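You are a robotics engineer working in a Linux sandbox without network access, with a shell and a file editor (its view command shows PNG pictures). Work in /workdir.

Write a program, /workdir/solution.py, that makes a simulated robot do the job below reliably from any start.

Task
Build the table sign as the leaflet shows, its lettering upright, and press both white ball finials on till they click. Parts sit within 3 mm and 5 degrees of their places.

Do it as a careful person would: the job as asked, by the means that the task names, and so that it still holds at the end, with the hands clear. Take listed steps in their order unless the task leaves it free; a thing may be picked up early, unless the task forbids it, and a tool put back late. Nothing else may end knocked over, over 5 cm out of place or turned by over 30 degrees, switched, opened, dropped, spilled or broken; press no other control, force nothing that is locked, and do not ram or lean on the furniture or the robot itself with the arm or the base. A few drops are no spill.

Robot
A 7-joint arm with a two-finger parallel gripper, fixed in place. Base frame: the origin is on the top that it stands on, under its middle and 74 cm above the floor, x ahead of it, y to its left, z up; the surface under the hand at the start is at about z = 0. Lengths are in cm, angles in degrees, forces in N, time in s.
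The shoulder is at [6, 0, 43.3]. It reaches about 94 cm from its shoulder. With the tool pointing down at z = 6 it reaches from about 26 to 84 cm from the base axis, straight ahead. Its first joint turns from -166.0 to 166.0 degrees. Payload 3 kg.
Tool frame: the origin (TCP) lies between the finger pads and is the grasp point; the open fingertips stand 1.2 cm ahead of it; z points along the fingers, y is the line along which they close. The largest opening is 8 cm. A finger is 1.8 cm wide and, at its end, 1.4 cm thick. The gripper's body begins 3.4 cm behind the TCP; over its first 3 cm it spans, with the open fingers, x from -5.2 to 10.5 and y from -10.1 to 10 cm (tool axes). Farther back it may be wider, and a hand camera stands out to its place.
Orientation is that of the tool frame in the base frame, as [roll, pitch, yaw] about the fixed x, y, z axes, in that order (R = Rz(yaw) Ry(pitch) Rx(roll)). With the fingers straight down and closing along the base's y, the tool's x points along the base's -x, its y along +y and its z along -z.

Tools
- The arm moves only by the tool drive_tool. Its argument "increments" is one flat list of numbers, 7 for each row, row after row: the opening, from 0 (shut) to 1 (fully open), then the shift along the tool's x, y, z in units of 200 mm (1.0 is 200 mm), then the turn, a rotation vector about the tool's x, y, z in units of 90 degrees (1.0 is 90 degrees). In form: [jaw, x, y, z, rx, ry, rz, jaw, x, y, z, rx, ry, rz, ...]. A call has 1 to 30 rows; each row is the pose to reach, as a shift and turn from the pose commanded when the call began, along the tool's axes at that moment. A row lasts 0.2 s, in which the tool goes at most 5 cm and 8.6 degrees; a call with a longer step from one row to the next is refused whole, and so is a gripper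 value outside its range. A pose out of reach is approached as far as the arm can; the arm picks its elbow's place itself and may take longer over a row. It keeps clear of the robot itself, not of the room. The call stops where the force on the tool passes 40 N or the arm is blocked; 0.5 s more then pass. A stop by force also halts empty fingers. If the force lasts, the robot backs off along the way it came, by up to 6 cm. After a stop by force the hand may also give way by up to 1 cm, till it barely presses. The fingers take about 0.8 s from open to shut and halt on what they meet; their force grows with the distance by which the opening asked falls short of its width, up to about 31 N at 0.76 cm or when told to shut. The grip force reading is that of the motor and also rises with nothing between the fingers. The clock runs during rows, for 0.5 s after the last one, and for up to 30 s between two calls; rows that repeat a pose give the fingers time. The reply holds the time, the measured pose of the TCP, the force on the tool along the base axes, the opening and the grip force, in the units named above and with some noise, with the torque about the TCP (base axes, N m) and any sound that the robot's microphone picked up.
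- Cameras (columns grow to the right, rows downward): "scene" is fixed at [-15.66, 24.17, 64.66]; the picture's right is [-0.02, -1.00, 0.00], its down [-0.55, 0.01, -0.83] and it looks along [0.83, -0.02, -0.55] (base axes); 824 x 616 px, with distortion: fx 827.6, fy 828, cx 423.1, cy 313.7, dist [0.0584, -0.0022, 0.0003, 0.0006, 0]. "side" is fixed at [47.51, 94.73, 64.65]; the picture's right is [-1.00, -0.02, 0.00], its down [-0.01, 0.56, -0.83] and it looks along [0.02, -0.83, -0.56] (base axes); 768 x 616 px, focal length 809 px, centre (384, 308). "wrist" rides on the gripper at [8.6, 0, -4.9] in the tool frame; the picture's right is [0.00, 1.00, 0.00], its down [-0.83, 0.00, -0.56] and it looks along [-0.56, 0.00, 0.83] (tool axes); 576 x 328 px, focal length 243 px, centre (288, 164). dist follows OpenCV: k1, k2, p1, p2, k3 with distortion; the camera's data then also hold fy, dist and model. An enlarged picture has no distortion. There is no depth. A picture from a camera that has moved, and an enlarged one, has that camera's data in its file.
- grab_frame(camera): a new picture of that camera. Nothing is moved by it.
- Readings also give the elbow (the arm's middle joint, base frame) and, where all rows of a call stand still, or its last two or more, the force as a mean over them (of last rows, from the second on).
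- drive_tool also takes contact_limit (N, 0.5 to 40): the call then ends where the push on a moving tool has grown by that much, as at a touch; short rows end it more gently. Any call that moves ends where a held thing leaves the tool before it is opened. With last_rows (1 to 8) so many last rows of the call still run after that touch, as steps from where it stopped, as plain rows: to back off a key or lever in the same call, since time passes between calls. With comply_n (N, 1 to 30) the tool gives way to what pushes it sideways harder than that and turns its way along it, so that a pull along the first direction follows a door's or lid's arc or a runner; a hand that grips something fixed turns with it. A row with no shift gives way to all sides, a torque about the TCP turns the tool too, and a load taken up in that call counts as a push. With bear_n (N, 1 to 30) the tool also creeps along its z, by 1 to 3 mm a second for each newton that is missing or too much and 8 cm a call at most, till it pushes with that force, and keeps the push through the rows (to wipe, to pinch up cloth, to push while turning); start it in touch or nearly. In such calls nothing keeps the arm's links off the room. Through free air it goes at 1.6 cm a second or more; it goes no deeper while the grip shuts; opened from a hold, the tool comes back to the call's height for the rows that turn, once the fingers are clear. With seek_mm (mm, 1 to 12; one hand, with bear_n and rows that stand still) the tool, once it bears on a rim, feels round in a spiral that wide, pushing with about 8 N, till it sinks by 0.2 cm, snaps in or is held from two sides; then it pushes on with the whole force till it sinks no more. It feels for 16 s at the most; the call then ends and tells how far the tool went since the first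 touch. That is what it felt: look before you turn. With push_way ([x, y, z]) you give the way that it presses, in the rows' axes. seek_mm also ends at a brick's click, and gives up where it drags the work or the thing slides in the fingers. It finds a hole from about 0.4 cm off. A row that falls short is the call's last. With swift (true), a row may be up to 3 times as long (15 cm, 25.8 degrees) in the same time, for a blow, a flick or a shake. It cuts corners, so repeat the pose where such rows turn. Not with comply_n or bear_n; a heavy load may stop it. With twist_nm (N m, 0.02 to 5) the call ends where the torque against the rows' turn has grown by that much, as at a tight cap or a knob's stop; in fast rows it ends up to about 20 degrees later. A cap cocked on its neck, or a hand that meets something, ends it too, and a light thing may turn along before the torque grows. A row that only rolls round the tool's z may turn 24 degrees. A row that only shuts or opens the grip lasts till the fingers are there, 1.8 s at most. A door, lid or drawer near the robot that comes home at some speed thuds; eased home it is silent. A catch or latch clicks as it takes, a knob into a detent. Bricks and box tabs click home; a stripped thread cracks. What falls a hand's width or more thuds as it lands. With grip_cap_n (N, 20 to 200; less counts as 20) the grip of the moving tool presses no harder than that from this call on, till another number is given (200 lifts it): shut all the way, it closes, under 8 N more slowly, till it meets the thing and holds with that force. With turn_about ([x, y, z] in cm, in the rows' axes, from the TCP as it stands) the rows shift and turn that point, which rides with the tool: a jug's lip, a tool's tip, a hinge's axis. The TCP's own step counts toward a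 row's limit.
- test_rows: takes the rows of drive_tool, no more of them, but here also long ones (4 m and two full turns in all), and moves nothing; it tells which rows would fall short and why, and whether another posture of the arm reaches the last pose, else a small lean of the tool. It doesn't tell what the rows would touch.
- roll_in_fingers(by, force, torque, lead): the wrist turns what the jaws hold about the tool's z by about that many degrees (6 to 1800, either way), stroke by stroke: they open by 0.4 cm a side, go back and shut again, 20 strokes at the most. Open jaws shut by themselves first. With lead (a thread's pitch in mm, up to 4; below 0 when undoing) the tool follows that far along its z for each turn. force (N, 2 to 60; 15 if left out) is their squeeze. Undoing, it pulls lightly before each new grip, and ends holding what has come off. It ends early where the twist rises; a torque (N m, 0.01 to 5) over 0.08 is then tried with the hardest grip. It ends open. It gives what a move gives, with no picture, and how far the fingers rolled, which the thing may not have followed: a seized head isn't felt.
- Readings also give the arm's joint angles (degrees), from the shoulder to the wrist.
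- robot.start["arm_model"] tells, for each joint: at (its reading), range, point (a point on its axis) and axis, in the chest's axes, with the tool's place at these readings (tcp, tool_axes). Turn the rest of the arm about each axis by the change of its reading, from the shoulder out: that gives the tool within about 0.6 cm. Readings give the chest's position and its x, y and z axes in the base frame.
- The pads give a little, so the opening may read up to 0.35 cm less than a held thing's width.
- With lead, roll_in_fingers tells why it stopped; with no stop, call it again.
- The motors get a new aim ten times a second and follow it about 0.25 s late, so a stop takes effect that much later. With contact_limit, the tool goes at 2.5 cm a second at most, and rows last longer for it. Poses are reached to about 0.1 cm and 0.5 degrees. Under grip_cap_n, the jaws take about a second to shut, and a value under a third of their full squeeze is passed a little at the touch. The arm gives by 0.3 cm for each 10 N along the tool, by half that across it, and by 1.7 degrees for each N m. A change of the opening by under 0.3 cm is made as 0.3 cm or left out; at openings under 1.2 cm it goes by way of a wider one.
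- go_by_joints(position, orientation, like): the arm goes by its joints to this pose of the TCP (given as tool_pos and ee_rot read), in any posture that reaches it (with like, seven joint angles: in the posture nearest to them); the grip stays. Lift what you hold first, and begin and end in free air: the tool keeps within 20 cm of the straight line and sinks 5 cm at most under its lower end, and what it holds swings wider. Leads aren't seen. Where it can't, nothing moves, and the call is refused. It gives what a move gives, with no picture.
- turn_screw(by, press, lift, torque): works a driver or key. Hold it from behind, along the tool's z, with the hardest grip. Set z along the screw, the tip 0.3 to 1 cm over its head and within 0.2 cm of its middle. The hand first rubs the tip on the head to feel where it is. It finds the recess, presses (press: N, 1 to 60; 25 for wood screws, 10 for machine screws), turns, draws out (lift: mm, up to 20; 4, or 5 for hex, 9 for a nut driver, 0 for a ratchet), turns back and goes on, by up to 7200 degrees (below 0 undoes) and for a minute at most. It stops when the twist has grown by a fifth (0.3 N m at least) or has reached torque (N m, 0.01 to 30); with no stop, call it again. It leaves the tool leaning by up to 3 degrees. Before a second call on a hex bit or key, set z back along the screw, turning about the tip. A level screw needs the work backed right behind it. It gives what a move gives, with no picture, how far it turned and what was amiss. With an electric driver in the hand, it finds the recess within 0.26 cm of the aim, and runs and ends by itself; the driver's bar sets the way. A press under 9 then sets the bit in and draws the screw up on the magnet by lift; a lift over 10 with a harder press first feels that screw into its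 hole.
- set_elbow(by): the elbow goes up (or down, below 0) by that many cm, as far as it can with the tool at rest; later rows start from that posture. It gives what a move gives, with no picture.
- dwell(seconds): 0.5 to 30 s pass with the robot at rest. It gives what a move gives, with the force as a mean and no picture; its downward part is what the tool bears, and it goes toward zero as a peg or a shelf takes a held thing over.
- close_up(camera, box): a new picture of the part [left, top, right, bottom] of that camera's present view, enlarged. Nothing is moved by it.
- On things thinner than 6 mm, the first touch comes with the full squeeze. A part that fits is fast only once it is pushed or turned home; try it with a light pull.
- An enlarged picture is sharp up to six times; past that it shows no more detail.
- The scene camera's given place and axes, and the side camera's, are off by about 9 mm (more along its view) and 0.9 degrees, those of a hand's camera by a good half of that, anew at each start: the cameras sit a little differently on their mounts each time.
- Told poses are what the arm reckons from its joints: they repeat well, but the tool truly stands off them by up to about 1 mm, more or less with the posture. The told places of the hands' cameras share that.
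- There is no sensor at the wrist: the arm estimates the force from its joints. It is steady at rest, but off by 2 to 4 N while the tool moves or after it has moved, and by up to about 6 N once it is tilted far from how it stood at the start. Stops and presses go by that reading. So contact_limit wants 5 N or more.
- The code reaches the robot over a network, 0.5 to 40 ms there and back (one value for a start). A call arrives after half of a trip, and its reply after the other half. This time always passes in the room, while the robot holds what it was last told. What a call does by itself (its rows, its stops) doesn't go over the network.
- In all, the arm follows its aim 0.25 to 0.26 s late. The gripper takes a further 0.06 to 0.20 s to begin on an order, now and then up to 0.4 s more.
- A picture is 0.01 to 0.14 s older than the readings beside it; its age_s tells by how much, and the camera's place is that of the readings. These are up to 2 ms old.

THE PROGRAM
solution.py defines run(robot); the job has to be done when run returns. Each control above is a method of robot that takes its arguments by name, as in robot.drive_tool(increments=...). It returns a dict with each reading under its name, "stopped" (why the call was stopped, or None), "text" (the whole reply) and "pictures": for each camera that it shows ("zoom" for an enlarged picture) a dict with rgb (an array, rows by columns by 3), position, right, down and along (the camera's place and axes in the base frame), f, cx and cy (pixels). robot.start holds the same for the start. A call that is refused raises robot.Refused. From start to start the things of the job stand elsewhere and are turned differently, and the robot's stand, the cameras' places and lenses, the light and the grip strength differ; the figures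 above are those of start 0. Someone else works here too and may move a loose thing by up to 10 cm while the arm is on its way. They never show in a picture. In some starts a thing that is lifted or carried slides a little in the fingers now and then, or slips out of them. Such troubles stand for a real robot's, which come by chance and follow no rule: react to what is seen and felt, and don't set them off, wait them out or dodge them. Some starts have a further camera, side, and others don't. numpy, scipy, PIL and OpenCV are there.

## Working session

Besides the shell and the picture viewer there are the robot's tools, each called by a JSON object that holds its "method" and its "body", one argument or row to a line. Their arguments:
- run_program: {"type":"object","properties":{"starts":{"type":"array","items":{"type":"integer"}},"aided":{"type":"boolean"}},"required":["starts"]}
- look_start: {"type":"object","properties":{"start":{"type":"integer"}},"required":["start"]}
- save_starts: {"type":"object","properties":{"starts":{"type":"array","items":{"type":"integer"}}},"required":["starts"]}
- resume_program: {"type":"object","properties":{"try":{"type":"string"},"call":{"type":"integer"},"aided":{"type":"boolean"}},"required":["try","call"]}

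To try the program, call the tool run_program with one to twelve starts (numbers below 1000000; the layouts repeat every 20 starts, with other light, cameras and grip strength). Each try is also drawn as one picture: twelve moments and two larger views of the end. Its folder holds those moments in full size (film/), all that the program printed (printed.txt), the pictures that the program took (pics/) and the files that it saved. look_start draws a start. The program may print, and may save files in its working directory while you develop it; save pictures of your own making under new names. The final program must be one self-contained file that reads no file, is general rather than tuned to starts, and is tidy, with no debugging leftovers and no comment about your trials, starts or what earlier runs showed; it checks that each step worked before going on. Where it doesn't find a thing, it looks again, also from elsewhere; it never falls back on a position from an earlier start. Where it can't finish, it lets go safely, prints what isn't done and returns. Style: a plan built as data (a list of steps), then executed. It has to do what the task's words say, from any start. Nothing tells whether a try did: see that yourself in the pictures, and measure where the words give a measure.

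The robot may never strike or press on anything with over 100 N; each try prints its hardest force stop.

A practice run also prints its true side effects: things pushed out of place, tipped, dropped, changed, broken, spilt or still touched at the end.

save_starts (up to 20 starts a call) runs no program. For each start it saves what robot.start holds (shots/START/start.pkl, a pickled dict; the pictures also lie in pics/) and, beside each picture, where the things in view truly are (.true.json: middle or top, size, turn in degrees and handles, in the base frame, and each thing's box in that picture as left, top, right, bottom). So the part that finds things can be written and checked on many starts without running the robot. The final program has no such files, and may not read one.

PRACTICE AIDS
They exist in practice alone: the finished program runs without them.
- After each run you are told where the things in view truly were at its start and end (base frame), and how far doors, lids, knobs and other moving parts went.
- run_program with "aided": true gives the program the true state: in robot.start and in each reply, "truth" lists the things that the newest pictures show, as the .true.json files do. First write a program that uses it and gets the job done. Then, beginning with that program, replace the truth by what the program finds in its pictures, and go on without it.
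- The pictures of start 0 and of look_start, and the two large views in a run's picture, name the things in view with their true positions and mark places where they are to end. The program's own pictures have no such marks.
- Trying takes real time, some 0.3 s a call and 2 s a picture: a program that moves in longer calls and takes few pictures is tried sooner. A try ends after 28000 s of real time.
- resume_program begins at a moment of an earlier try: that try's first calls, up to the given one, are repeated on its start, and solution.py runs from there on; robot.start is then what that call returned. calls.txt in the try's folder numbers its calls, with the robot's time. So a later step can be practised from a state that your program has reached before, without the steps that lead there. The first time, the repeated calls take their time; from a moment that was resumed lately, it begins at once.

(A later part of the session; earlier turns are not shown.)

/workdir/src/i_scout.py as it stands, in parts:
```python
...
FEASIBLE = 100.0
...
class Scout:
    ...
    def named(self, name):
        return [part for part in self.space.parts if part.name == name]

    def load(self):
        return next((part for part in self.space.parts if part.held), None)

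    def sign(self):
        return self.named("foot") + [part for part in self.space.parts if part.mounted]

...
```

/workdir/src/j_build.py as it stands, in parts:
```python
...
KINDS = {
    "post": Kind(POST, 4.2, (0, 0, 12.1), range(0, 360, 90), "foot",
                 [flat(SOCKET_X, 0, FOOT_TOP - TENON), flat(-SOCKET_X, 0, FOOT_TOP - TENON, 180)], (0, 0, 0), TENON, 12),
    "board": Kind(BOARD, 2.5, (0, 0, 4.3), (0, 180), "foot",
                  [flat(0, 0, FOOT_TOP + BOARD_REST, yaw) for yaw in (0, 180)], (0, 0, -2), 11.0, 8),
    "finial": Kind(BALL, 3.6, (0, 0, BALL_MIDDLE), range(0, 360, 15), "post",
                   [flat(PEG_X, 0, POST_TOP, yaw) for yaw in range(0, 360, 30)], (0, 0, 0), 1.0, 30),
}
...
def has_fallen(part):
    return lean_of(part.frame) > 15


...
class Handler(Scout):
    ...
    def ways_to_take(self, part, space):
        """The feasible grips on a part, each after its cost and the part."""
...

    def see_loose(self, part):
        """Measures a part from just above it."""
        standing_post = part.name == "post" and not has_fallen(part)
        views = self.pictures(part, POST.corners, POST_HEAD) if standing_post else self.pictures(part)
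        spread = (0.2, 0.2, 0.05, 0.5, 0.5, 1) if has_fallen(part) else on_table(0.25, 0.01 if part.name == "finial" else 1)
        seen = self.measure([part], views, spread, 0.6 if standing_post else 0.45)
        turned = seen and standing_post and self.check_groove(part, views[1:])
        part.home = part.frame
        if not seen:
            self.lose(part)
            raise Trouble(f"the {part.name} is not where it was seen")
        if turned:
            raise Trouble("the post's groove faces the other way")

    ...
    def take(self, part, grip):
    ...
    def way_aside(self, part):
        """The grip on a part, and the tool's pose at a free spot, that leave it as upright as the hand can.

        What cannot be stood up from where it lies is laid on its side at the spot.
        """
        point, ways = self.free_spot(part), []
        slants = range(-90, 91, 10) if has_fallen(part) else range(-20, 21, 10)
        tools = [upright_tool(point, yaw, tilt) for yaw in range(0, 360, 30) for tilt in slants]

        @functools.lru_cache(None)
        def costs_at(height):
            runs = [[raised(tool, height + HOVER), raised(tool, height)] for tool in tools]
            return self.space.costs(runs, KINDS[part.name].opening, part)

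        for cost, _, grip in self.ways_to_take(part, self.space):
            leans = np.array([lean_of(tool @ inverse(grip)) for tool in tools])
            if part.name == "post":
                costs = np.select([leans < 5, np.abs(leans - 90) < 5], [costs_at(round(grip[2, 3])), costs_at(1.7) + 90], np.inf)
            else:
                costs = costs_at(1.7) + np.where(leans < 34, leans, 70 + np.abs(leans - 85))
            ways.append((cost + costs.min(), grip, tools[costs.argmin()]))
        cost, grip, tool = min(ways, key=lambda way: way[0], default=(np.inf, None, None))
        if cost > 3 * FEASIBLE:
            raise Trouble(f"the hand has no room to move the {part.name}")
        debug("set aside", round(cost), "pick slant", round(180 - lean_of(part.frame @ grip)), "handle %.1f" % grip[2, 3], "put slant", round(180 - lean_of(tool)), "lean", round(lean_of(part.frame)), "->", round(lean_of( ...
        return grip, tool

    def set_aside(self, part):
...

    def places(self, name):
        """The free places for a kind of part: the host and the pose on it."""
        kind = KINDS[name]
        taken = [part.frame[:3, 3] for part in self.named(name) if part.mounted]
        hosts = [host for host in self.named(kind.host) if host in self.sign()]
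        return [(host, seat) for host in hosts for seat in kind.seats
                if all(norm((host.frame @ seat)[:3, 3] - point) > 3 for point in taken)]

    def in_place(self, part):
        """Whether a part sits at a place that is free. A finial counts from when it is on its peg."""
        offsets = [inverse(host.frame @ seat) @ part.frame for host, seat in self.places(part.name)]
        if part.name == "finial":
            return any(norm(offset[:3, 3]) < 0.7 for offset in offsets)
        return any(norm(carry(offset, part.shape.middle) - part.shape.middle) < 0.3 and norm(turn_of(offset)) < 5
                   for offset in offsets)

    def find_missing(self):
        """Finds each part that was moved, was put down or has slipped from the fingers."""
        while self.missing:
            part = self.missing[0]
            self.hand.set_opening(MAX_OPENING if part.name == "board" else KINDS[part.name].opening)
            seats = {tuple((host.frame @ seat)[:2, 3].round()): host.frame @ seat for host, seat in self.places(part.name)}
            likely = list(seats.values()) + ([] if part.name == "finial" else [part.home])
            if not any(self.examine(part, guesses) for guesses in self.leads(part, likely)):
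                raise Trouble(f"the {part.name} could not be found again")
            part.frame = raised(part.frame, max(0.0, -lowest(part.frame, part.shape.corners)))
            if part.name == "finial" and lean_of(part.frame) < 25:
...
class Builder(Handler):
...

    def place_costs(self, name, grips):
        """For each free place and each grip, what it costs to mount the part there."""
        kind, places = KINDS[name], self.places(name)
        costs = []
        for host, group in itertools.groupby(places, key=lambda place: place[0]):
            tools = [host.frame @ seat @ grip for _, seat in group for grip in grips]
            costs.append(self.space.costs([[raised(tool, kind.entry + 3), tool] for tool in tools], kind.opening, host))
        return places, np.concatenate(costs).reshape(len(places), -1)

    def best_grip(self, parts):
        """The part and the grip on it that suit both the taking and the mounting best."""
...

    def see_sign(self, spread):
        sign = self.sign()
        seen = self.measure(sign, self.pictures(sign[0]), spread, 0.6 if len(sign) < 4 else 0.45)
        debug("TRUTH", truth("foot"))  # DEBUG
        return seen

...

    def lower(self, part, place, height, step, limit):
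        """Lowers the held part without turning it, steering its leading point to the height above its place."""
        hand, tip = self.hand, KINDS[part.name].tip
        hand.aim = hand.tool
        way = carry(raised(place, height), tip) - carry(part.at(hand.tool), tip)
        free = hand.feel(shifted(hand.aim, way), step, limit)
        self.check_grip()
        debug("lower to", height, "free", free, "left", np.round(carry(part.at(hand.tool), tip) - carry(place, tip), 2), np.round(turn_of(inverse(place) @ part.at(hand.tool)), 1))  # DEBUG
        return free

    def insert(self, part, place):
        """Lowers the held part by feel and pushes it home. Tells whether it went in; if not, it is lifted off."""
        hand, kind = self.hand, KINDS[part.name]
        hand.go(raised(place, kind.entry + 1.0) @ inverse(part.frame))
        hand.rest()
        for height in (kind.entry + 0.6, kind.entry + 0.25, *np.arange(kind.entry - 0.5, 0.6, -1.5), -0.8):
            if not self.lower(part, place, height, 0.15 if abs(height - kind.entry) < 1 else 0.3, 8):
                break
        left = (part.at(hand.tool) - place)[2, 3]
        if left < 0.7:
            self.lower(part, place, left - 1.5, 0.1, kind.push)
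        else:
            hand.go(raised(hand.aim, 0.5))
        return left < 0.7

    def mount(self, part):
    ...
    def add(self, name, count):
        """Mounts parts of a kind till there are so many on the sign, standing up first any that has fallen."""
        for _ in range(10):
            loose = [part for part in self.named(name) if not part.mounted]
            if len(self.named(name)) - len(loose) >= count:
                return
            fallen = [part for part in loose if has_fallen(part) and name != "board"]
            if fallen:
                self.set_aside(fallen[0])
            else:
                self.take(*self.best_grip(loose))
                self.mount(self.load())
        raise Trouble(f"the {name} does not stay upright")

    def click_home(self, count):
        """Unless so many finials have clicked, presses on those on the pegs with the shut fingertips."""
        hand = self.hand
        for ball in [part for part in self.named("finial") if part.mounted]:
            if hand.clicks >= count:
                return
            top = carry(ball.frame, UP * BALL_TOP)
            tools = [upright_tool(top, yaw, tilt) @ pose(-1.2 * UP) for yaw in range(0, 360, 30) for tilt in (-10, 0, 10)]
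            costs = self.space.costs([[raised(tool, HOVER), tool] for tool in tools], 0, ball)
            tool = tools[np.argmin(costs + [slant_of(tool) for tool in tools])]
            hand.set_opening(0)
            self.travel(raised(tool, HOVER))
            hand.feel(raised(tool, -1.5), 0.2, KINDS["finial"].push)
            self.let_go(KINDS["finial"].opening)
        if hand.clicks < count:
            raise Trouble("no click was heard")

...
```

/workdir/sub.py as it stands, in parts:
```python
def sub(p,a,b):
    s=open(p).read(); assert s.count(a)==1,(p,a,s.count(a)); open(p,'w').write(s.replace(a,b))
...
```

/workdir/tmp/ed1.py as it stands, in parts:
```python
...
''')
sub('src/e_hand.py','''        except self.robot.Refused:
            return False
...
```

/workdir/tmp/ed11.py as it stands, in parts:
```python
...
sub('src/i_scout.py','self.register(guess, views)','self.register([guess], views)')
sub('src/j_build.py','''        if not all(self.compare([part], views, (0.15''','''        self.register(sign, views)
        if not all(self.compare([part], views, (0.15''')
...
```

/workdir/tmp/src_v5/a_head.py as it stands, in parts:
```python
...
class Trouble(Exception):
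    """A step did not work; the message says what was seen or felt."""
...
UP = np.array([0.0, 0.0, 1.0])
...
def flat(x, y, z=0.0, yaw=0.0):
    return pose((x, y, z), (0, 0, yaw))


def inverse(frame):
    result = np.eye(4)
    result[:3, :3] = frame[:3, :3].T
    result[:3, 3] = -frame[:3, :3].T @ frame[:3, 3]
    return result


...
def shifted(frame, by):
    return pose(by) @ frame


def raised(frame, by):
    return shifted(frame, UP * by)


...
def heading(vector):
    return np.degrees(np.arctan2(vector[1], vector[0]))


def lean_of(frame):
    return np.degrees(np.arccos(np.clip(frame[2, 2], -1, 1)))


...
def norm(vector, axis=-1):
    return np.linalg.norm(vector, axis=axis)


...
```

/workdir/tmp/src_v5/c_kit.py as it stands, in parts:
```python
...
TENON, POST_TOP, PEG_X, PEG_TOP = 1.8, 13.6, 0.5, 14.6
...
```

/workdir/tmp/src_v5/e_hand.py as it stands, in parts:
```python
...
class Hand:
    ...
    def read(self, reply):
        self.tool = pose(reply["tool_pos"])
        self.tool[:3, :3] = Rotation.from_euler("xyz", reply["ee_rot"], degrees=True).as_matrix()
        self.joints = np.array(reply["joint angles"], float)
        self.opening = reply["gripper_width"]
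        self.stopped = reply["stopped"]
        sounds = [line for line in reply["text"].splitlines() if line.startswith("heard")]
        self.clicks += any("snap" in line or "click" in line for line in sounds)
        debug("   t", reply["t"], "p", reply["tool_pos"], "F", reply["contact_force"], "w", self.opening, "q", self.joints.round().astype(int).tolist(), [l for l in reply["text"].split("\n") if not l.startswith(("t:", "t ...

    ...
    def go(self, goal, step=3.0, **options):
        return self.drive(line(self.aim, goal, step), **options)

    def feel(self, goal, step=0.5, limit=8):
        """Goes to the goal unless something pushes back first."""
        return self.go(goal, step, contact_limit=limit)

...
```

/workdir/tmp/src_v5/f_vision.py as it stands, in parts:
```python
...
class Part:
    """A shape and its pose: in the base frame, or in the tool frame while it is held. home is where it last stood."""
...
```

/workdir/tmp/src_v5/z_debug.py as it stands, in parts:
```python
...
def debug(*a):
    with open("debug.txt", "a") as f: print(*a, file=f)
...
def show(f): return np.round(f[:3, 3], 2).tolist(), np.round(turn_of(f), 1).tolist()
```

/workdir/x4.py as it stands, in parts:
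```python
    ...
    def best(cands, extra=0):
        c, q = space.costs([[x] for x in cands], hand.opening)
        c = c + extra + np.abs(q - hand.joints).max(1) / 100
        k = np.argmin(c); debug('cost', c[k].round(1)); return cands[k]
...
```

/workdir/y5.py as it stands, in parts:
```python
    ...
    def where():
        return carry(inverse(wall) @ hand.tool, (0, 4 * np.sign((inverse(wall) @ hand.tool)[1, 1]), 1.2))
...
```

```bash
cd /workdir; cat > tmp/ed12.py <<'E'
from sub import *
J='src/j_build.py'
sub('src/e_hand.py','''        self.opening = reply["gripper_width"]
''','''        self.opening, self.support = reply["gripper_width"], reply["contact_force"][2]
''')
sub(J,'''            self.lower(part, place, left - 1.5, 0.1, kind.push)
''','''            self.press(kind.push)
''')
sub(J,'''    def insert(self, part, place):''','''    def press(self, force):
        """Pushes the held part down till it clicks or bears the force, and eases off.

        The arm gives sideways under load, which would lean the posts, so each short stroke steers against that.
        """
        hand = self.hand
        start, clicks, idle = hand.tool, hand.clicks, hand.support
        for _ in range(8):
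            hand.go(shifted(hand.aim, (start - hand.tool)[:3, 3] * (1, 1, 0) - 0.2 * UP), 0.1)
            debug("stroke", (hand.tool - start)[:3, 3].round(2), hand.support, hand.clicks)  # DEBUG
            if hand.clicks > clicks or hand.support - idle > force:
                break
        hand.go(raised(start, (hand.tool - start)[2, 3]), 0.15)
        debug("eased", (hand.tool - start)[:3, 3].round(2), hand.support, hand.clicks)  # DEBUG

    def insert(self, part, place):''')
sub(J,'''    def lower(self, part, place, height, step, limit):''','''    def lower(self, part, place, height, step):''')
sub(J,'''free = hand.feel(shifted(hand.aim, way), step, limit)''','''free = hand.feel(shifted(hand.aim, way), step)''')
sub(J,'''< 1 else 0.3, 8):''','''< 1 else 0.3):''')
sub(J,'''            hand.feel(raised(tool, -1.5), 0.2, KINDS["finial"].push)
''','''            hand.feel(raised(tool, -1.5), 0.2)
            self.press(KINDS["finial"].push)
''')
sub('src/e_hand.py','''    def feel(self, goal, step=0.5, limit=8):
        """Goes to the goal unless something pushes back first."""
        return self.go(goal, step, contact_limit=limit)''','''    def feel(self, goal, step=0.5):
        """Goes to the goal unless something pushes back first."""
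        return self.go(goal, step, contact_limit=8)''')
sub(J,'(0, 0, 0), 1.0, 30)','(0, 0, 0), 1.0, 28)')
sub(J,'(0, 0, 0), TENON, 12)','(0, 0, 0), TENON, 10)')
sub(J,'(0, 0, -2), 11.0, 8)','(0, 0, -2), 11.0, 6)')
s=open(J).read()
a=s.index('    def place_costs(self'); b=s.index('    def see_sign(self')
s=s[:a]+s[b:]
s=s.replace('''    def see_loose(self, part):''','''    def places(self, name):
        """The free places for a kind of part: the host and the pose on it."""
        kind = KINDS[name]
        taken = [part.frame[:3, 3] for part in self.named(name) if part.mounted]
        hosts = [host for host in self.named(kind.host) if host in self.sign()]
        return [(host, seat) for host in hosts for seat in kind.seats
                if all(norm((host.frame @ seat)[:3, 3] - point) > 3 for point in taken)]

    def place_costs(self, name, grips):
        """For each free place and each grip, what it costs to mount the part there."""
        kind, places = KINDS[name], self.places(name)
        costs = []
        for host, group in itertools.groupby(places, key=lambda place: place[0]):
            tools = [host.frame @ seat @ grip for _, seat in group for grip in grips]
            costs.append(self.space.costs([[raised(tool, kind.entry + 3), tool] for tool in tools], kind.opening, host))
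        return places, np.concatenate(costs).reshape(len(places), -1)

    def best_way(self, part):
        """The cost, the part and the grip on it that suit both the taking and the mounting best."""
        ways = sorted(self.ways_to_take(part, self.space), key=lambda way: way[0])[:60]
        if not ways:
            return np.inf, part, None
        costs = self.place_costs(part.name, [grip for _, _, grip in ways])[1].min(0) + [way[0] for way in ways]
        return costs.min(), *ways[costs.argmin()][1:]

    def see_loose(self, part):''')
a=s.rindex('    def places(self'); b=s.index('    def in_place(self')
s=s[:a]+s[b:]
open(J,'w').write(s)
sub(J,'''        for cost, _, grip in self.ways_to_take(part, self.space):
            leans = np.array([lean_of(tool @ inverse(grip)) for tool in tools])
            if part.name == "post":
                costs = np.select([leans < 5, np.abs(leans - 90) < 5], [costs_at(round(grip[2, 3])), costs_at(1.7) + 90], np.inf)
''','''        @functools.lru_cache(None)
        def cost_after(yaw):
            return min(self.best_way(Part(part.name, part.shape, flat(*point, yaw)))[0], FEASIBLE)

        for cost, _, grip in self.ways_to_take(part, self.space):
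            leans = np.array([lean_of(tool @ inverse(grip)) for tool in tools])
            if part.name == "post":
                costs = np.where(np.abs(leans - 90) < 5, costs_at(1.7) + 90, np.inf)
                for k in np.flatnonzero(leans < 5):
                    yaw = round(heading((tools[k] @ inverse(grip))[:3, 0]) / 30) * 30
                    costs[k] = costs_at(round(grip[2, 3]))[k] + cost_after(yaw)
''')
sub(J,'''            fallen = [part for part in loose if has_fallen(part) and name != "board"]
            if fallen:
                self.set_aside(fallen[0])
            else:
                self.take(*self.best_grip(loose))
                self.mount(self.load())
        raise Trouble(f"the {name} does not stay upright")''','''            fallen = [part for part in loose if has_fallen(part) and name != "board"]
            cost, part, grip = (np.inf, fallen[0], None) if fallen else min(map(self.best_way, loose), key=lambda way: way[0])
            debug("best grip", name, round(cost, 1), grip is not None and show(grip))  # DEBUG
            if cost < 2 * FEASIBLE:
                self.take(part, grip)
                self.mount(part)
            elif name == "board":
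                raise Trouble("the hand cannot get at the board where it lies")
            else:
                self.set_aside(part)
        raise Trouble(f"the {name} does not stay upright")''')
sub(J,'''        """Mounts parts of a kind till there are so many on the sign, standing up first any that has fallen."""''','''        """Mounts parts of a kind till there are so many on the sign. A fallen or awkward one is first stood up elsewhere."""''')
E
PYTHONPATH=. python3 tmp/ed12.py && ./build.sh; cat chk.py
```

```text
import sys,glob,ast,numpy as np
for d in sorted(glob.glob(f'runs/{sys.argv[1]}_start*')):
    ls=[l for l in open(d+'/debug.txt') if l.startswith('=====') and '[(' in l]
    l=ls[-1]; T=ast.literal_eval(l[l.index('[('):])
    f=[t for t in T if t[0]=='foot'][0]; P=[t for t in T if t[0]=='post']
    a=np.radians(f[2]); R=np.array([[np.cos(a),np.sin(a)],[-np.sin(a),np.cos(a)]])
    out=[]
    for t in T:
        if t[0] in('post','board','inial'):
            p=R@(np.subtract(t[1],f[1])[:2]); x=dict(post=6.65,board=0,inial=7.15)[t[0]]*np.sign(p[0]); z=dict(post=8.7,board=9.2,inial=16.1)[t[0]]
            out.append('%s%+d(%.2f %.2f %.1f t%d)'%(t[0][0],np.sign(x),p[0]-x,p[1],t[1][2]-z,t[3]))
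    print(d[5:],l[6:14],*out)
```

```bash
cd /workdir && ./build.sh && wc -l solution.py src/* && cat src/j_build.py
```

```text
  1844 solution.py
    86 src/a_head.py
    86 src/b_shape.py
   113 src/c_kit.py
    96 src/d_arm.py
    71 src/e_hand.py
   224 src/f_vision.py
   146 src/fa_spot.py
    43 src/g_eyes.py
   140 src/h_space.py
   345 src/i_scout.py
   475 src/j_build.py
    19 src/z_debug.py
  3688 total


# ---------------------------------------------------------------- taking and putting down

Kind = namedtuple("Kind", "shape opening handle yaws host seats tip entry push")
"""How a part is handled: the fingers' opening round it; the point where they take it, and from which sides;
what takes it, and its places there; its leading point; how far above its place that meets the host; the last push."""

KINDS = {
    "post": Kind(POST, 4.2, (0, 0, 12.1), range(0, 360, 90), "foot",
                 [flat(SOCKET_X, 0, FOOT_TOP - TENON), flat(-SOCKET_X, 0, FOOT_TOP - TENON, 180)], (0, 0, 0), TENON, 10),
    "board": Kind(BOARD, 2.5, (0, 0, 4.3), (0, 180), "foot",
                  [flat(0, 0, FOOT_TOP + BOARD_REST, yaw) for yaw in (0, 180)], (0, 0, -2), 11.0, 6),
    "finial": Kind(BALL, 3.6, (0, 0, BALL_MIDDLE), range(0, 360, 15), "post",
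                   [flat(PEG_X, 0, POST_TOP, yaw) for yaw in range(0, 360, 30)], (0, 0, 0), 1.0, 28),
}

FINGERTIPS = box((-0.9, 0.9), (-3.5, 3.5), (1.2,))


def clear_of(floor, tool):
    """The tool's pose, raised as far as the fingertips need to stay off a surface at that height."""
    return raised(tool, max(0.0, floor + 0.25 - lowest(tool, FINGERTIPS)))


def has_fallen(part):
    return lean_of(part.frame) > 15


def slant_of(tool):
    return 180 - lean_of(tool)


def grips_on(part):
    """The tool's poses that close the fingers on a part along a level line, each with what it costs to hold it so.

    A finial is taken alike however it lies, and also a little askew, which helps in tight places.
    A fallen post may be taken anywhere along its shaft.
    """
    kind, frame = KINDS[part.name], part.frame
    handles, skews = [(kind.handle, 0)], [(np.eye(4), 0)]
    if part.name == "finial":
        frame = pose(part.middle() - kind.handle)
        skews += [(skew, 5) for way in (-1, 1) for skew in (pose((0.35 * way, 0, 0)), pose(turn=(5 * way, 0, 0)))]
    if part.name == "post" and has_fallen(part):
        handles += [(kind.handle - UP * lower, lower) for lower in (2, 4, 6, 8)]
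    floor = max(0.0, lowest(part.frame, part.shape.corners) - 0.1)
    for (handle, cost), (skew, more), yaw, tilt in itertools.product(handles, skews, kind.yaws, range(-180, 180, 10)):
        tool = frame @ upright_tool(handle, yaw, tilt) @ skew
        if slant_of(tool) < 52 and (abs(tool[2, 1]) < 0.2 or part.name == "board"):
            tool = clear_of(floor, tool)
            off = carry(inverse(tool) @ frame, handle)
            if abs(off[0]) < 0.55 and off[2] < 0.8:
                yield tool, cost + more + slant_of(tool) ** 2 / 120


class Handler(Scout):
    """Takes loose parts, puts them down, and finds them again."""

    def ways_to_take(self, part, space):
        """The feasible grips on a part, each after its cost and the part."""
        ways = list(grips_on(part))
        if not ways:
            return []
        tools, costs = zip(*ways)
        costs += space.costs(list(map(space.descent, tools)), KINDS[part.name].opening, part)
        costs += 30 * space.hidden([raised(tool, HOVER) @ self.eyes.seat for tool in tools], part.middle(), part)
        return [(cost, part, inverse(part.frame) @ tool) for cost, tool in zip(costs, tools) if cost < FEASIBLE]

    def places(self, name):
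        """The free places for a kind of part: the host and the pose on it."""
        kind = KINDS[name]
        taken = [part.frame[:3, 3] for part in self.named(name) if part.mounted]
        hosts = [host for host in self.named(kind.host) if host in self.sign()]
        return [(host, seat) for host in hosts for seat in kind.seats
                if all(norm((host.frame @ seat)[:3, 3] - point) > 3 for point in taken)]

    def place_costs(self, name, grips):
        """For each free place and each grip, what it costs to mount the part there."""
        kind, places = KINDS[name], self.places(name)
        costs = []
        for host, group in itertools.groupby(places, key=lambda place: place[0]):
            tools = [host.frame @ seat @ grip for _, seat in group for grip in grips]
            costs.append(self.space.costs([[raised(tool, kind.entry + 3), tool] for tool in tools], kind.opening, host))
        return places, np.concatenate(costs).reshape(len(places), -1)

    def best_way(self, part):
        """The cost, the part and the grip on it that suit both the taking and the mounting best."""
        ways = sorted(self.ways_to_take(part, self.space), key=lambda way: way[0])[:60]
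        if not ways:
            return np.inf, part, None
        costs = self.place_costs(part.name, [grip for _, _, grip in ways])[1].min(0) + [way[0] for way in ways]
        return costs.min(), *ways[costs.argmin()][1:]

    def see_loose(self, part):
        """Measures a part from just above it."""
        standing_post = part.name == "post" and not has_fallen(part)
        views = self.pictures(part, POST.corners, POST_HEAD) if standing_post else self.pictures(part)
        spread = (0.2, 0.2, 0.05, 0.5, 0.5, 1) if has_fallen(part) else on_table(0.25, 0.01 if part.name == "finial" else 1)
        seen = self.measure([part], views, spread, 0.6 if standing_post else 0.45)
        turned = seen and standing_post and self.check_groove(part, views[1:])
        part.home = part.frame
        if not seen:
            self.lose(part)
            raise Trouble(f"the {part.name} is not where it was seen")
        if turned:
            raise Trouble("the post's groove faces the other way")

    def see_held(self, part):
        """Measures how a part sits in the fingers, and looks more widely if it has slid in them."""
        self.check_grip()
        if part.name == "post":
            spots, play = (POST.solids[0], POST.solids[1], POST_HEAD), np.array((0.4, 0.03, 0.4, 0.2, 4, 0.3))
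        elif part.name == "board":
            near = np.sign(carry(inverse(part.frame), self.eyes.seat[:3, 3])[0])
            spots, play = BOARD_EDGE * (near, 1, 1), np.array((0.4, 0.03, 0.4, 0.2, 4, 0.3))
        else:
            spots, play = (), np.array((0.2, 0.03, 0.2, 0.2, 1, 0.01))

        def look(slack, spread):
            match = self.compare([part], self.pictures(part, *spots, slack=slack), spread)
            part.frame = match.change @ part.frame
            return match.quality, part.frame

        looks = [look(0.4, play)]
        if looks[0][0] < 0.72:
            look(2, play * (3, 1, 3, 1, 2, 1))
            looks.append(look(0.4, play))
        quality, part.frame = max(looks, key=lambda found: found[0])
        debug("TRUTH", truth(part.name))  # DEBUG
        if quality < 0.55:
            raise Trouble(f"the {part.name} is not seen in the fingers")

    def take(self, part, grip):
        hand = self.hand
        hand.set_opening(KINDS[part.name].opening)
        self.travel(raised(part.frame @ grip, HOVER))
        self.see_loose(part)
        goal = part.frame @ grip
        hand.go(raised(goal, HOVER - 2))
        if not hand.feel(goal):
            raise Trouble(f"the fingers met something on the way to the {part.name}")
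        hand.rest()
        hand.go(goal)
        hand.set_opening(0)
        error = inverse(hand.tool) @ goal
        held = pose(error[:3, 3], turn_of(error) * (0, 1, 0)) @ inverse(grip)
        part.frame, part.held = shifted(held, carry(held, part.shape.middle) * (0, -1, 0)), True
        self.check_grip()
        if not hand.go(raised(hand.aim, 5), 1.0):
            self.check_grip()
            raise Trouble(f"the {part.name} does not come up")
        hand.rest()
        self.see_held(part)
        if norm((part.frame @ grip)[:3, 3]) > 1.3:
            raise Trouble(f"the {part.name} has slid far in the fingers")

    def let_go(self, opening):
        self.hand.set_opening(opening)
        self.hand.go(raised(self.hand.aim, HOVER), 1.5)
        self.hand.rest()

    def put_down(self, part, place):
        """Lowers the held part till it bears at a place, and lets go. How it then rests is yet to be seen."""
        tool = clear_of(0.2, place @ inverse(part.frame))
        self.travel(raised(tool, HOVER))
        self.hand.feel(raised(tool, -0.25), 0.3)
        part.home = place
        self.lose(part)
        self.let_go(KINDS[part.name].opening)

    def foreseen(self):
        """The space as it will be when the posts and the board stand in the foot."""
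        space, foot = copy.copy(self.space), self.named("foot")[0].frame
        space.parts = [part for part in space.parts if part.name not in ("post", "board")]
        space.parts += [Part(name, KINDS[name].shape, foot @ seat) for name in ("post", "board") for seat in KINDS[name].seats]
        return space

    def free_spot(self, part):
        """A point on the bare table, well within reach and away from everything but the part."""
        ways = list(itertools.product(range(32, 66, 3), self.bearing + np.arange(-60, 61, 4)))
        points = np.array([self.arm.base + flat(0, 0, 0, bearing)[:3, 0] * radius for radius, bearing in ways])
        fence = self.space.fence()
        gaps = [other.shape.distance(carry(inverse(other.frame), points + 2 * UP))
                for other in self.space.standing() + self.foreseen().standing() if other is not part]
        gaps = np.min([*gaps, -(points[:, :2] @ fence[:, :2].T + fence[:, 2]).max(1)], axis=0)
        patches = points[:, None] + lathe([(radius, 0) for radius in (2, 5, 8, 11)])
        table = self.table_tint()
        bare = np.max([(np.abs(view.tint_at(patches) - table) < 0.2).mean(1) for view in self.overviews], axis=0)
        merit = 2 * np.minimum(gaps, 16) + 60 * bare - np.abs(norm(points - self.arm.base) - 50) / 4
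        merit += self.space.chance(len(points)) - norm(points - part.middle()) / 10
        debug("free spot", points[merit.argmax()].round(), gaps[merit.argmax()], bare[merit.argmax()])  # DEBUG
        return points[merit.argmax()]

    def way_aside(self, part):
        """The grip on a part, and the tool's pose at a free spot, that leave it as upright as the hand can.

        What cannot be stood up from where it lies is laid on its side at the spot.
        """
        point, ways = self.free_spot(part), []
        slants = range(-90, 91, 10) if has_fallen(part) else range(-20, 21, 10)
        tools = [upright_tool(point, yaw, tilt) for yaw in range(0, 360, 30) for tilt in slants]

        @functools.lru_cache(None)
        def costs_at(height):
            runs = [[raised(tool, height + HOVER), raised(tool, height)] for tool in tools]
            return self.space.costs(runs, KINDS[part.name].opening, part)

        @functools.lru_cache(None)
        def cost_after(yaw):
            return min(self.best_way(Part(part.name, part.shape, flat(*point, yaw)))[0], FEASIBLE)

        for cost, _, grip in self.ways_to_take(part, self.space):
            leans = np.array([lean_of(tool @ inverse(grip)) for tool in tools])
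            if part.name == "post":
                costs = np.where(np.abs(leans - 90) < 5, costs_at(1.7) + 90, np.inf)
                for k in np.flatnonzero(leans < 5):
                    yaw = round(heading((tools[k] @ inverse(grip))[:3, 0]) / 30) * 30
                    costs[k] = costs_at(round(grip[2, 3]))[k] + cost_after(yaw)
            else:
                costs = costs_at(1.7) + np.where(leans < 34, leans, 70 + np.abs(leans - 85))
            ways.append((cost + costs.min(), grip, tools[costs.argmin()]))
        cost, grip, tool = min(ways, key=lambda way: way[0], default=(np.inf, None, None))
        if cost > 3 * FEASIBLE:
            raise Trouble(f"the hand has no room to move the {part.name}")
        debug("set aside", round(cost), "pick slant", round(180 - lean_of(part.frame @ grip)), "handle %.1f" % grip[2, 3], "put slant", round(180 - lean_of(tool)), "lean", round(lean_of(part.frame)), "->", round(lean_of(tool @ inverse(grip))))  # DEBUG
        return grip, tool

    def set_aside(self, part):
        grip, tool = self.way_aside(part)
        self.take(part, grip)
        place = tool @ part.frame
        place = levelled(place) if lean_of(place) < 15 else place
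        centring = (tool[:3, 3] - carry(place, part.shape.middle)) * (1, 1, 0)
        self.put_down(part, shifted(place, centring - UP * lowest(place, part.shape.corners)))
        self.find_missing()

    def in_place(self, part):
        """Whether a part sits at a place that is free. A finial counts from when it is on its peg."""
        offsets = [inverse(host.frame @ seat) @ part.frame for host, seat in self.places(part.name)]
        if part.name == "finial":
            return any(norm(offset[:3, 3]) < 0.7 for offset in offsets)
        return any(norm(carry(offset, part.shape.middle) - part.shape.middle) < 0.3 and norm(turn_of(offset)) < 5
                   for offset in offsets)

    def find_missing(self):
        """Finds each part that was moved, was put down or has slipped from the fingers."""
        while self.missing:
            part = self.missing[0]
            self.hand.set_opening(MAX_OPENING if part.name == "board" else KINDS[part.name].opening)
            seats = {tuple((host.frame @ seat)[:2, 3].round()): host.frame @ seat for host, seat in self.places(part.name)}
            likely = list(seats.values()) + ([] if part.name == "finial" else [part.home])
            if not any(self.examine(part, guesses) for guesses in self.leads(part, likely)):
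                raise Trouble(f"the {part.name} could not be found again")
            part.frame = raised(part.frame, max(0.0, -lowest(part.frame, part.shape.corners)))
            if part.name == "finial" and lean_of(part.frame) < 25:
                part.frame = flat(*part.middle()[:2], part.frame[2, 3] if part.frame[2, 3] > 1 else 0)
            part.mounted = self.in_place(part)
            self.space.parts.append(self.missing.pop(0))

    def recover(self):
        """After a setback: puts back what the hand holds, and looks for what has gone astray."""
        self.rise(self.hand.tool[2, 3] + 3)
        self.space.widen()
        if self.load():
            self.put_down(self.load(), self.load().home)
        self.find_missing()
        self.space.widen()

    def withdraw(self):
        """Sets down whatever the hand still holds, right where it is, and takes the hand away."""
        if self.load():
            self.hand.feel(raised(self.hand.aim, 1.5 - self.hand.aim[2, 3]))
            self.let_go(KINDS[self.load().name].opening)
        self.rise(SIDE_VIEW_HEIGHT)


# ---------------------------------------------------------------- building

class Builder(Handler):
    """Mounts the parts."""

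    def make_room(self):
        """Moves each finial aside that the hand could hardly get at once the sign stands."""
        for ball in self.named("finial"):
            now, later = (min((way[0] for way in self.ways_to_take(ball, space)), default=FEASIBLE)
                          for space in (self.space, self.foreseen()))
            debug("room for ball", show(ball.frame), now, later)  # DEBUG
            if later > max(15, now + 5):
                self.set_aside(ball)

    def see_sign(self, spread):
        sign = self.sign()
        seen = self.measure(sign, self.pictures(sign[0]), spread, 0.6 if len(sign) < 4 else 0.45)
        debug("TRUTH", truth("foot"))  # DEBUG
        return seen

    def bring(self, part):
        """Carries the held part to high above a free place, and returns that."""
        for _ in range(3):
            places, costs = self.place_costs(part.name, [inverse(part.frame)])
            if costs.min() > FEASIBLE:
                raise Trouble(f"the hand has no room to mount the {part.name}")
            host, seat = places[costs.argmin()]
            place = host.frame @ seat
            self.travel(raised(place, 20 - lowest(place, part.shape.corners)) @ inverse(part.frame))
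            self.see_held(part)
            if self.see_sign(on_table(0.5, 1.5)):
                return host, seat
            self.find_sign()
        raise Trouble("the foot is not where it was seen")

    def line_up(self, part, host, seat):
        """Takes the held part to just short of its host, and measures both from there."""
        hand = self.hand
        free = hand.feel(raised(host.frame @ seat, KINDS[part.name].entry + 1.3) @ inverse(part.frame))
        if not free:
            hand.go(raised(hand.aim, 1.5))
        hand.rest()
        self.see_held(part)
        if not self.see_sign(on_table(0.2, 0.5)):
            raise Trouble("the foot is not where it was seen")
        if host.mounted and not self.measure([host], self.pictures(host, POST_HEAD, slack=0.4), on_table(0.15, 0.5)):
            raise Trouble("the peg is not seen")

    def lower(self, part, place, height, step):
        """Lowers the held part without turning it, steering its leading point to the height above its place."""
        hand, tip = self.hand, KINDS[part.name].tip
        hand.aim = hand.tool
        way = carry(raised(place, height), tip) - carry(part.at(hand.tool), tip)
        free = hand.feel(shifted(hand.aim, way), step)
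        self.check_grip()
        debug("lower to", height, "free", free, "left", np.round(carry(part.at(hand.tool), tip) - carry(place, tip), 2), np.round(turn_of(inverse(place) @ part.at(hand.tool)), 1))  # DEBUG
        return free

    def press(self, force):
        """Pushes the held part down till it clicks or bears the force, and eases off.

        The arm gives sideways under load, which would lean the posts, so each short stroke steers against that.
        """
        hand = self.hand
        start, clicks, idle = hand.tool, hand.clicks, hand.support
        for _ in range(8):
            hand.go(shifted(hand.aim, (start - hand.tool)[:3, 3] * (1, 1, 0) - 0.2 * UP), 0.1)
            debug("stroke", (hand.tool - start)[:3, 3].round(2), hand.support, hand.clicks)  # DEBUG
            if hand.clicks > clicks or hand.support - idle > force:
                break
        hand.go(raised(start, (hand.tool - start)[2, 3]), 0.15)
        debug("eased", (hand.tool - start)[:3, 3].round(2), hand.support, hand.clicks)  # DEBUG

    def insert(self, part, place):
        """Lowers the held part by feel and pushes it home. Tells whether it went in; if not, it is lifted off."""
        hand, kind = self.hand, KINDS[part.name]
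        hand.go(raised(place, kind.entry + 1.0) @ inverse(part.frame))
        hand.rest()
        for height in (kind.entry + 0.6, kind.entry + 0.25, *np.arange(kind.entry - 0.5, 0.6, -1.5), -0.8):
            if not self.lower(part, place, height, 0.15 if abs(height - kind.entry) < 1 else 0.3):
                break
        left = (part.at(hand.tool) - place)[2, 3]
        if left < 0.7:
            self.press(kind.push)
        else:
            hand.go(raised(hand.aim, 0.5))
        return left < 0.7

    def mount(self, part):
        kind = KINDS[part.name]
        host, seat = self.bring(part)
        for aside in ((0, 0), (-0.06, 0), (0, 0), (0.06, 0), (0, 0.07), (0, -0.07), (-0.1, 0)):
            self.line_up(part, host, seat)
            if self.insert(part, host.frame @ seat @ flat(*aside)):
                break
        else:
            raise Trouble(f"the {part.name} does not go in")
        part.frame, part.held = host.frame @ seat, False
        self.let_go(kind.opening)
        seen = self.measure([part], self.pictures(part), (0.2, 0.2, 0.05, 0.01, 0.01, 0.5))
        debug("TRUTH", truth(part.name))  # DEBUG
        part.mounted = seen and self.in_place(part)
        if not part.mounted:
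            self.lose(part)
            raise Trouble(f"the {part.name} is not seen in its place")

    def add(self, name, count):
        """Mounts parts of a kind till there are so many on the sign. A fallen or awkward one is first stood up elsewhere."""
        for _ in range(10):
            loose = [part for part in self.named(name) if not part.mounted]
            if len(self.named(name)) - len(loose) >= count:
                return
            fallen = [part for part in loose if has_fallen(part) and name != "board"]
            cost, part, grip = (np.inf, fallen[0], None) if fallen else min(map(self.best_way, loose), key=lambda way: way[0])
            debug("best grip", name, round(cost, 1), grip is not None and show(grip))  # DEBUG
            if cost < 2 * FEASIBLE:
                self.take(part, grip)
                self.mount(part)
            elif name == "board":
                raise Trouble("the hand cannot get at the board where it lies")
            else:
                self.set_aside(part)
        raise Trouble(f"the {name} does not stay upright")

    def click_home(self, count):
        """Unless so many finials have clicked, presses on those on the pegs with the shut fingertips."""
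        hand = self.hand
        for ball in [part for part in self.named("finial") if part.mounted]:
            if hand.clicks >= count:
                return
            top = carry(ball.frame, UP * BALL_TOP)
            tools = [upright_tool(top, yaw, tilt) @ pose(-1.2 * UP) for yaw in range(0, 360, 30) for tilt in (-10, 0, 10)]
            costs = self.space.costs([[raised(tool, HOVER), tool] for tool in tools], 0, ball)
            tool = tools[np.argmin(costs + [slant_of(tool) for tool in tools])]
            hand.set_opening(0)
            self.travel(raised(tool, HOVER))
            hand.feel(raised(tool, -1.5), 0.2)
            self.press(KINDS["finial"].push)
            self.let_go(KINDS["finial"].opening)
        if hand.clicks < count:
            raise Trouble("no click was heard")

    def inspect(self):
        """Looks at the whole sign from three sides."""
        sign = self.sign()
        points = np.vstack([carry(part.frame, part.shape.corners) for part in sign])
        views = self.around(points.mean(0), lambda: self.eyes.close(points, 1))
        self.register(sign, views)
        if not all(self.compare([part], views, (0.15, 0.15, 0.15, 1, 1, 1)).quality > 0.5 for part in sign):
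            raise Trouble("not all parts are seen in their places")


# ---------------------------------------------------------------- the plan

Step = namedtuple("Step", "goal action arguments", defaults=[()])

PLAN = [
    Step("find the foot, the posts and the board", Builder.survey),
    Step("find the finials", Builder.find_finials),
    Step("keep the finials within reach", Builder.make_room),
    Step("stand the first post in the foot", Builder.add, ("post", 1)),
    Step("stand the second post in the foot", Builder.add, ("post", 2)),
    Step("slide the board down the grooves", Builder.add, ("board", 1)),
    Step("put the first finial on", Builder.add, ("finial", 1)),
    Step("have the first finial click home", Builder.click_home, (1,)),
    Step("put the second finial on", Builder.add, ("finial", 2)),
    Step("have the second finial click home", Builder.click_home, (2,)),
    Step("check the finished sign", Builder.inspect),
]
ATTEMPTS = 10


def carry_out(builder, step, failures):
    """Tries a step, and after a setback again. Tells whether it worked."""
    for attempt in range(ATTEMPTS):
        builder.space.setbacks = min(attempt, 5)
        try:
            if attempt:
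                builder.recover()
            step.action(builder, *step.arguments)
            return True
        except failures as trouble:
            print(f"Setback while trying to {step.goal}: {trouble}.")
            debug("TROUBLE", trouble, truth("", "scene"), truth("", "wrist"))  # DEBUG
    return False


def run(robot):
    start_debug(robot)  # DEBUG
    builder, undone = Builder(robot), list(PLAN)
    try:
        while undone and carry_out(builder, undone[0], (Trouble, robot.Refused)):
            undone.pop(0)
            debug("=====", undone[0].goal if undone else "end", truth("", "scene"))  # DEBUG
    finally:
        builder.withdraw()
        print("Not done: " + "; ".join(step.goal for step in undone) + "." if undone else "The sign is built.")
    save_log()  # DEBUG
```

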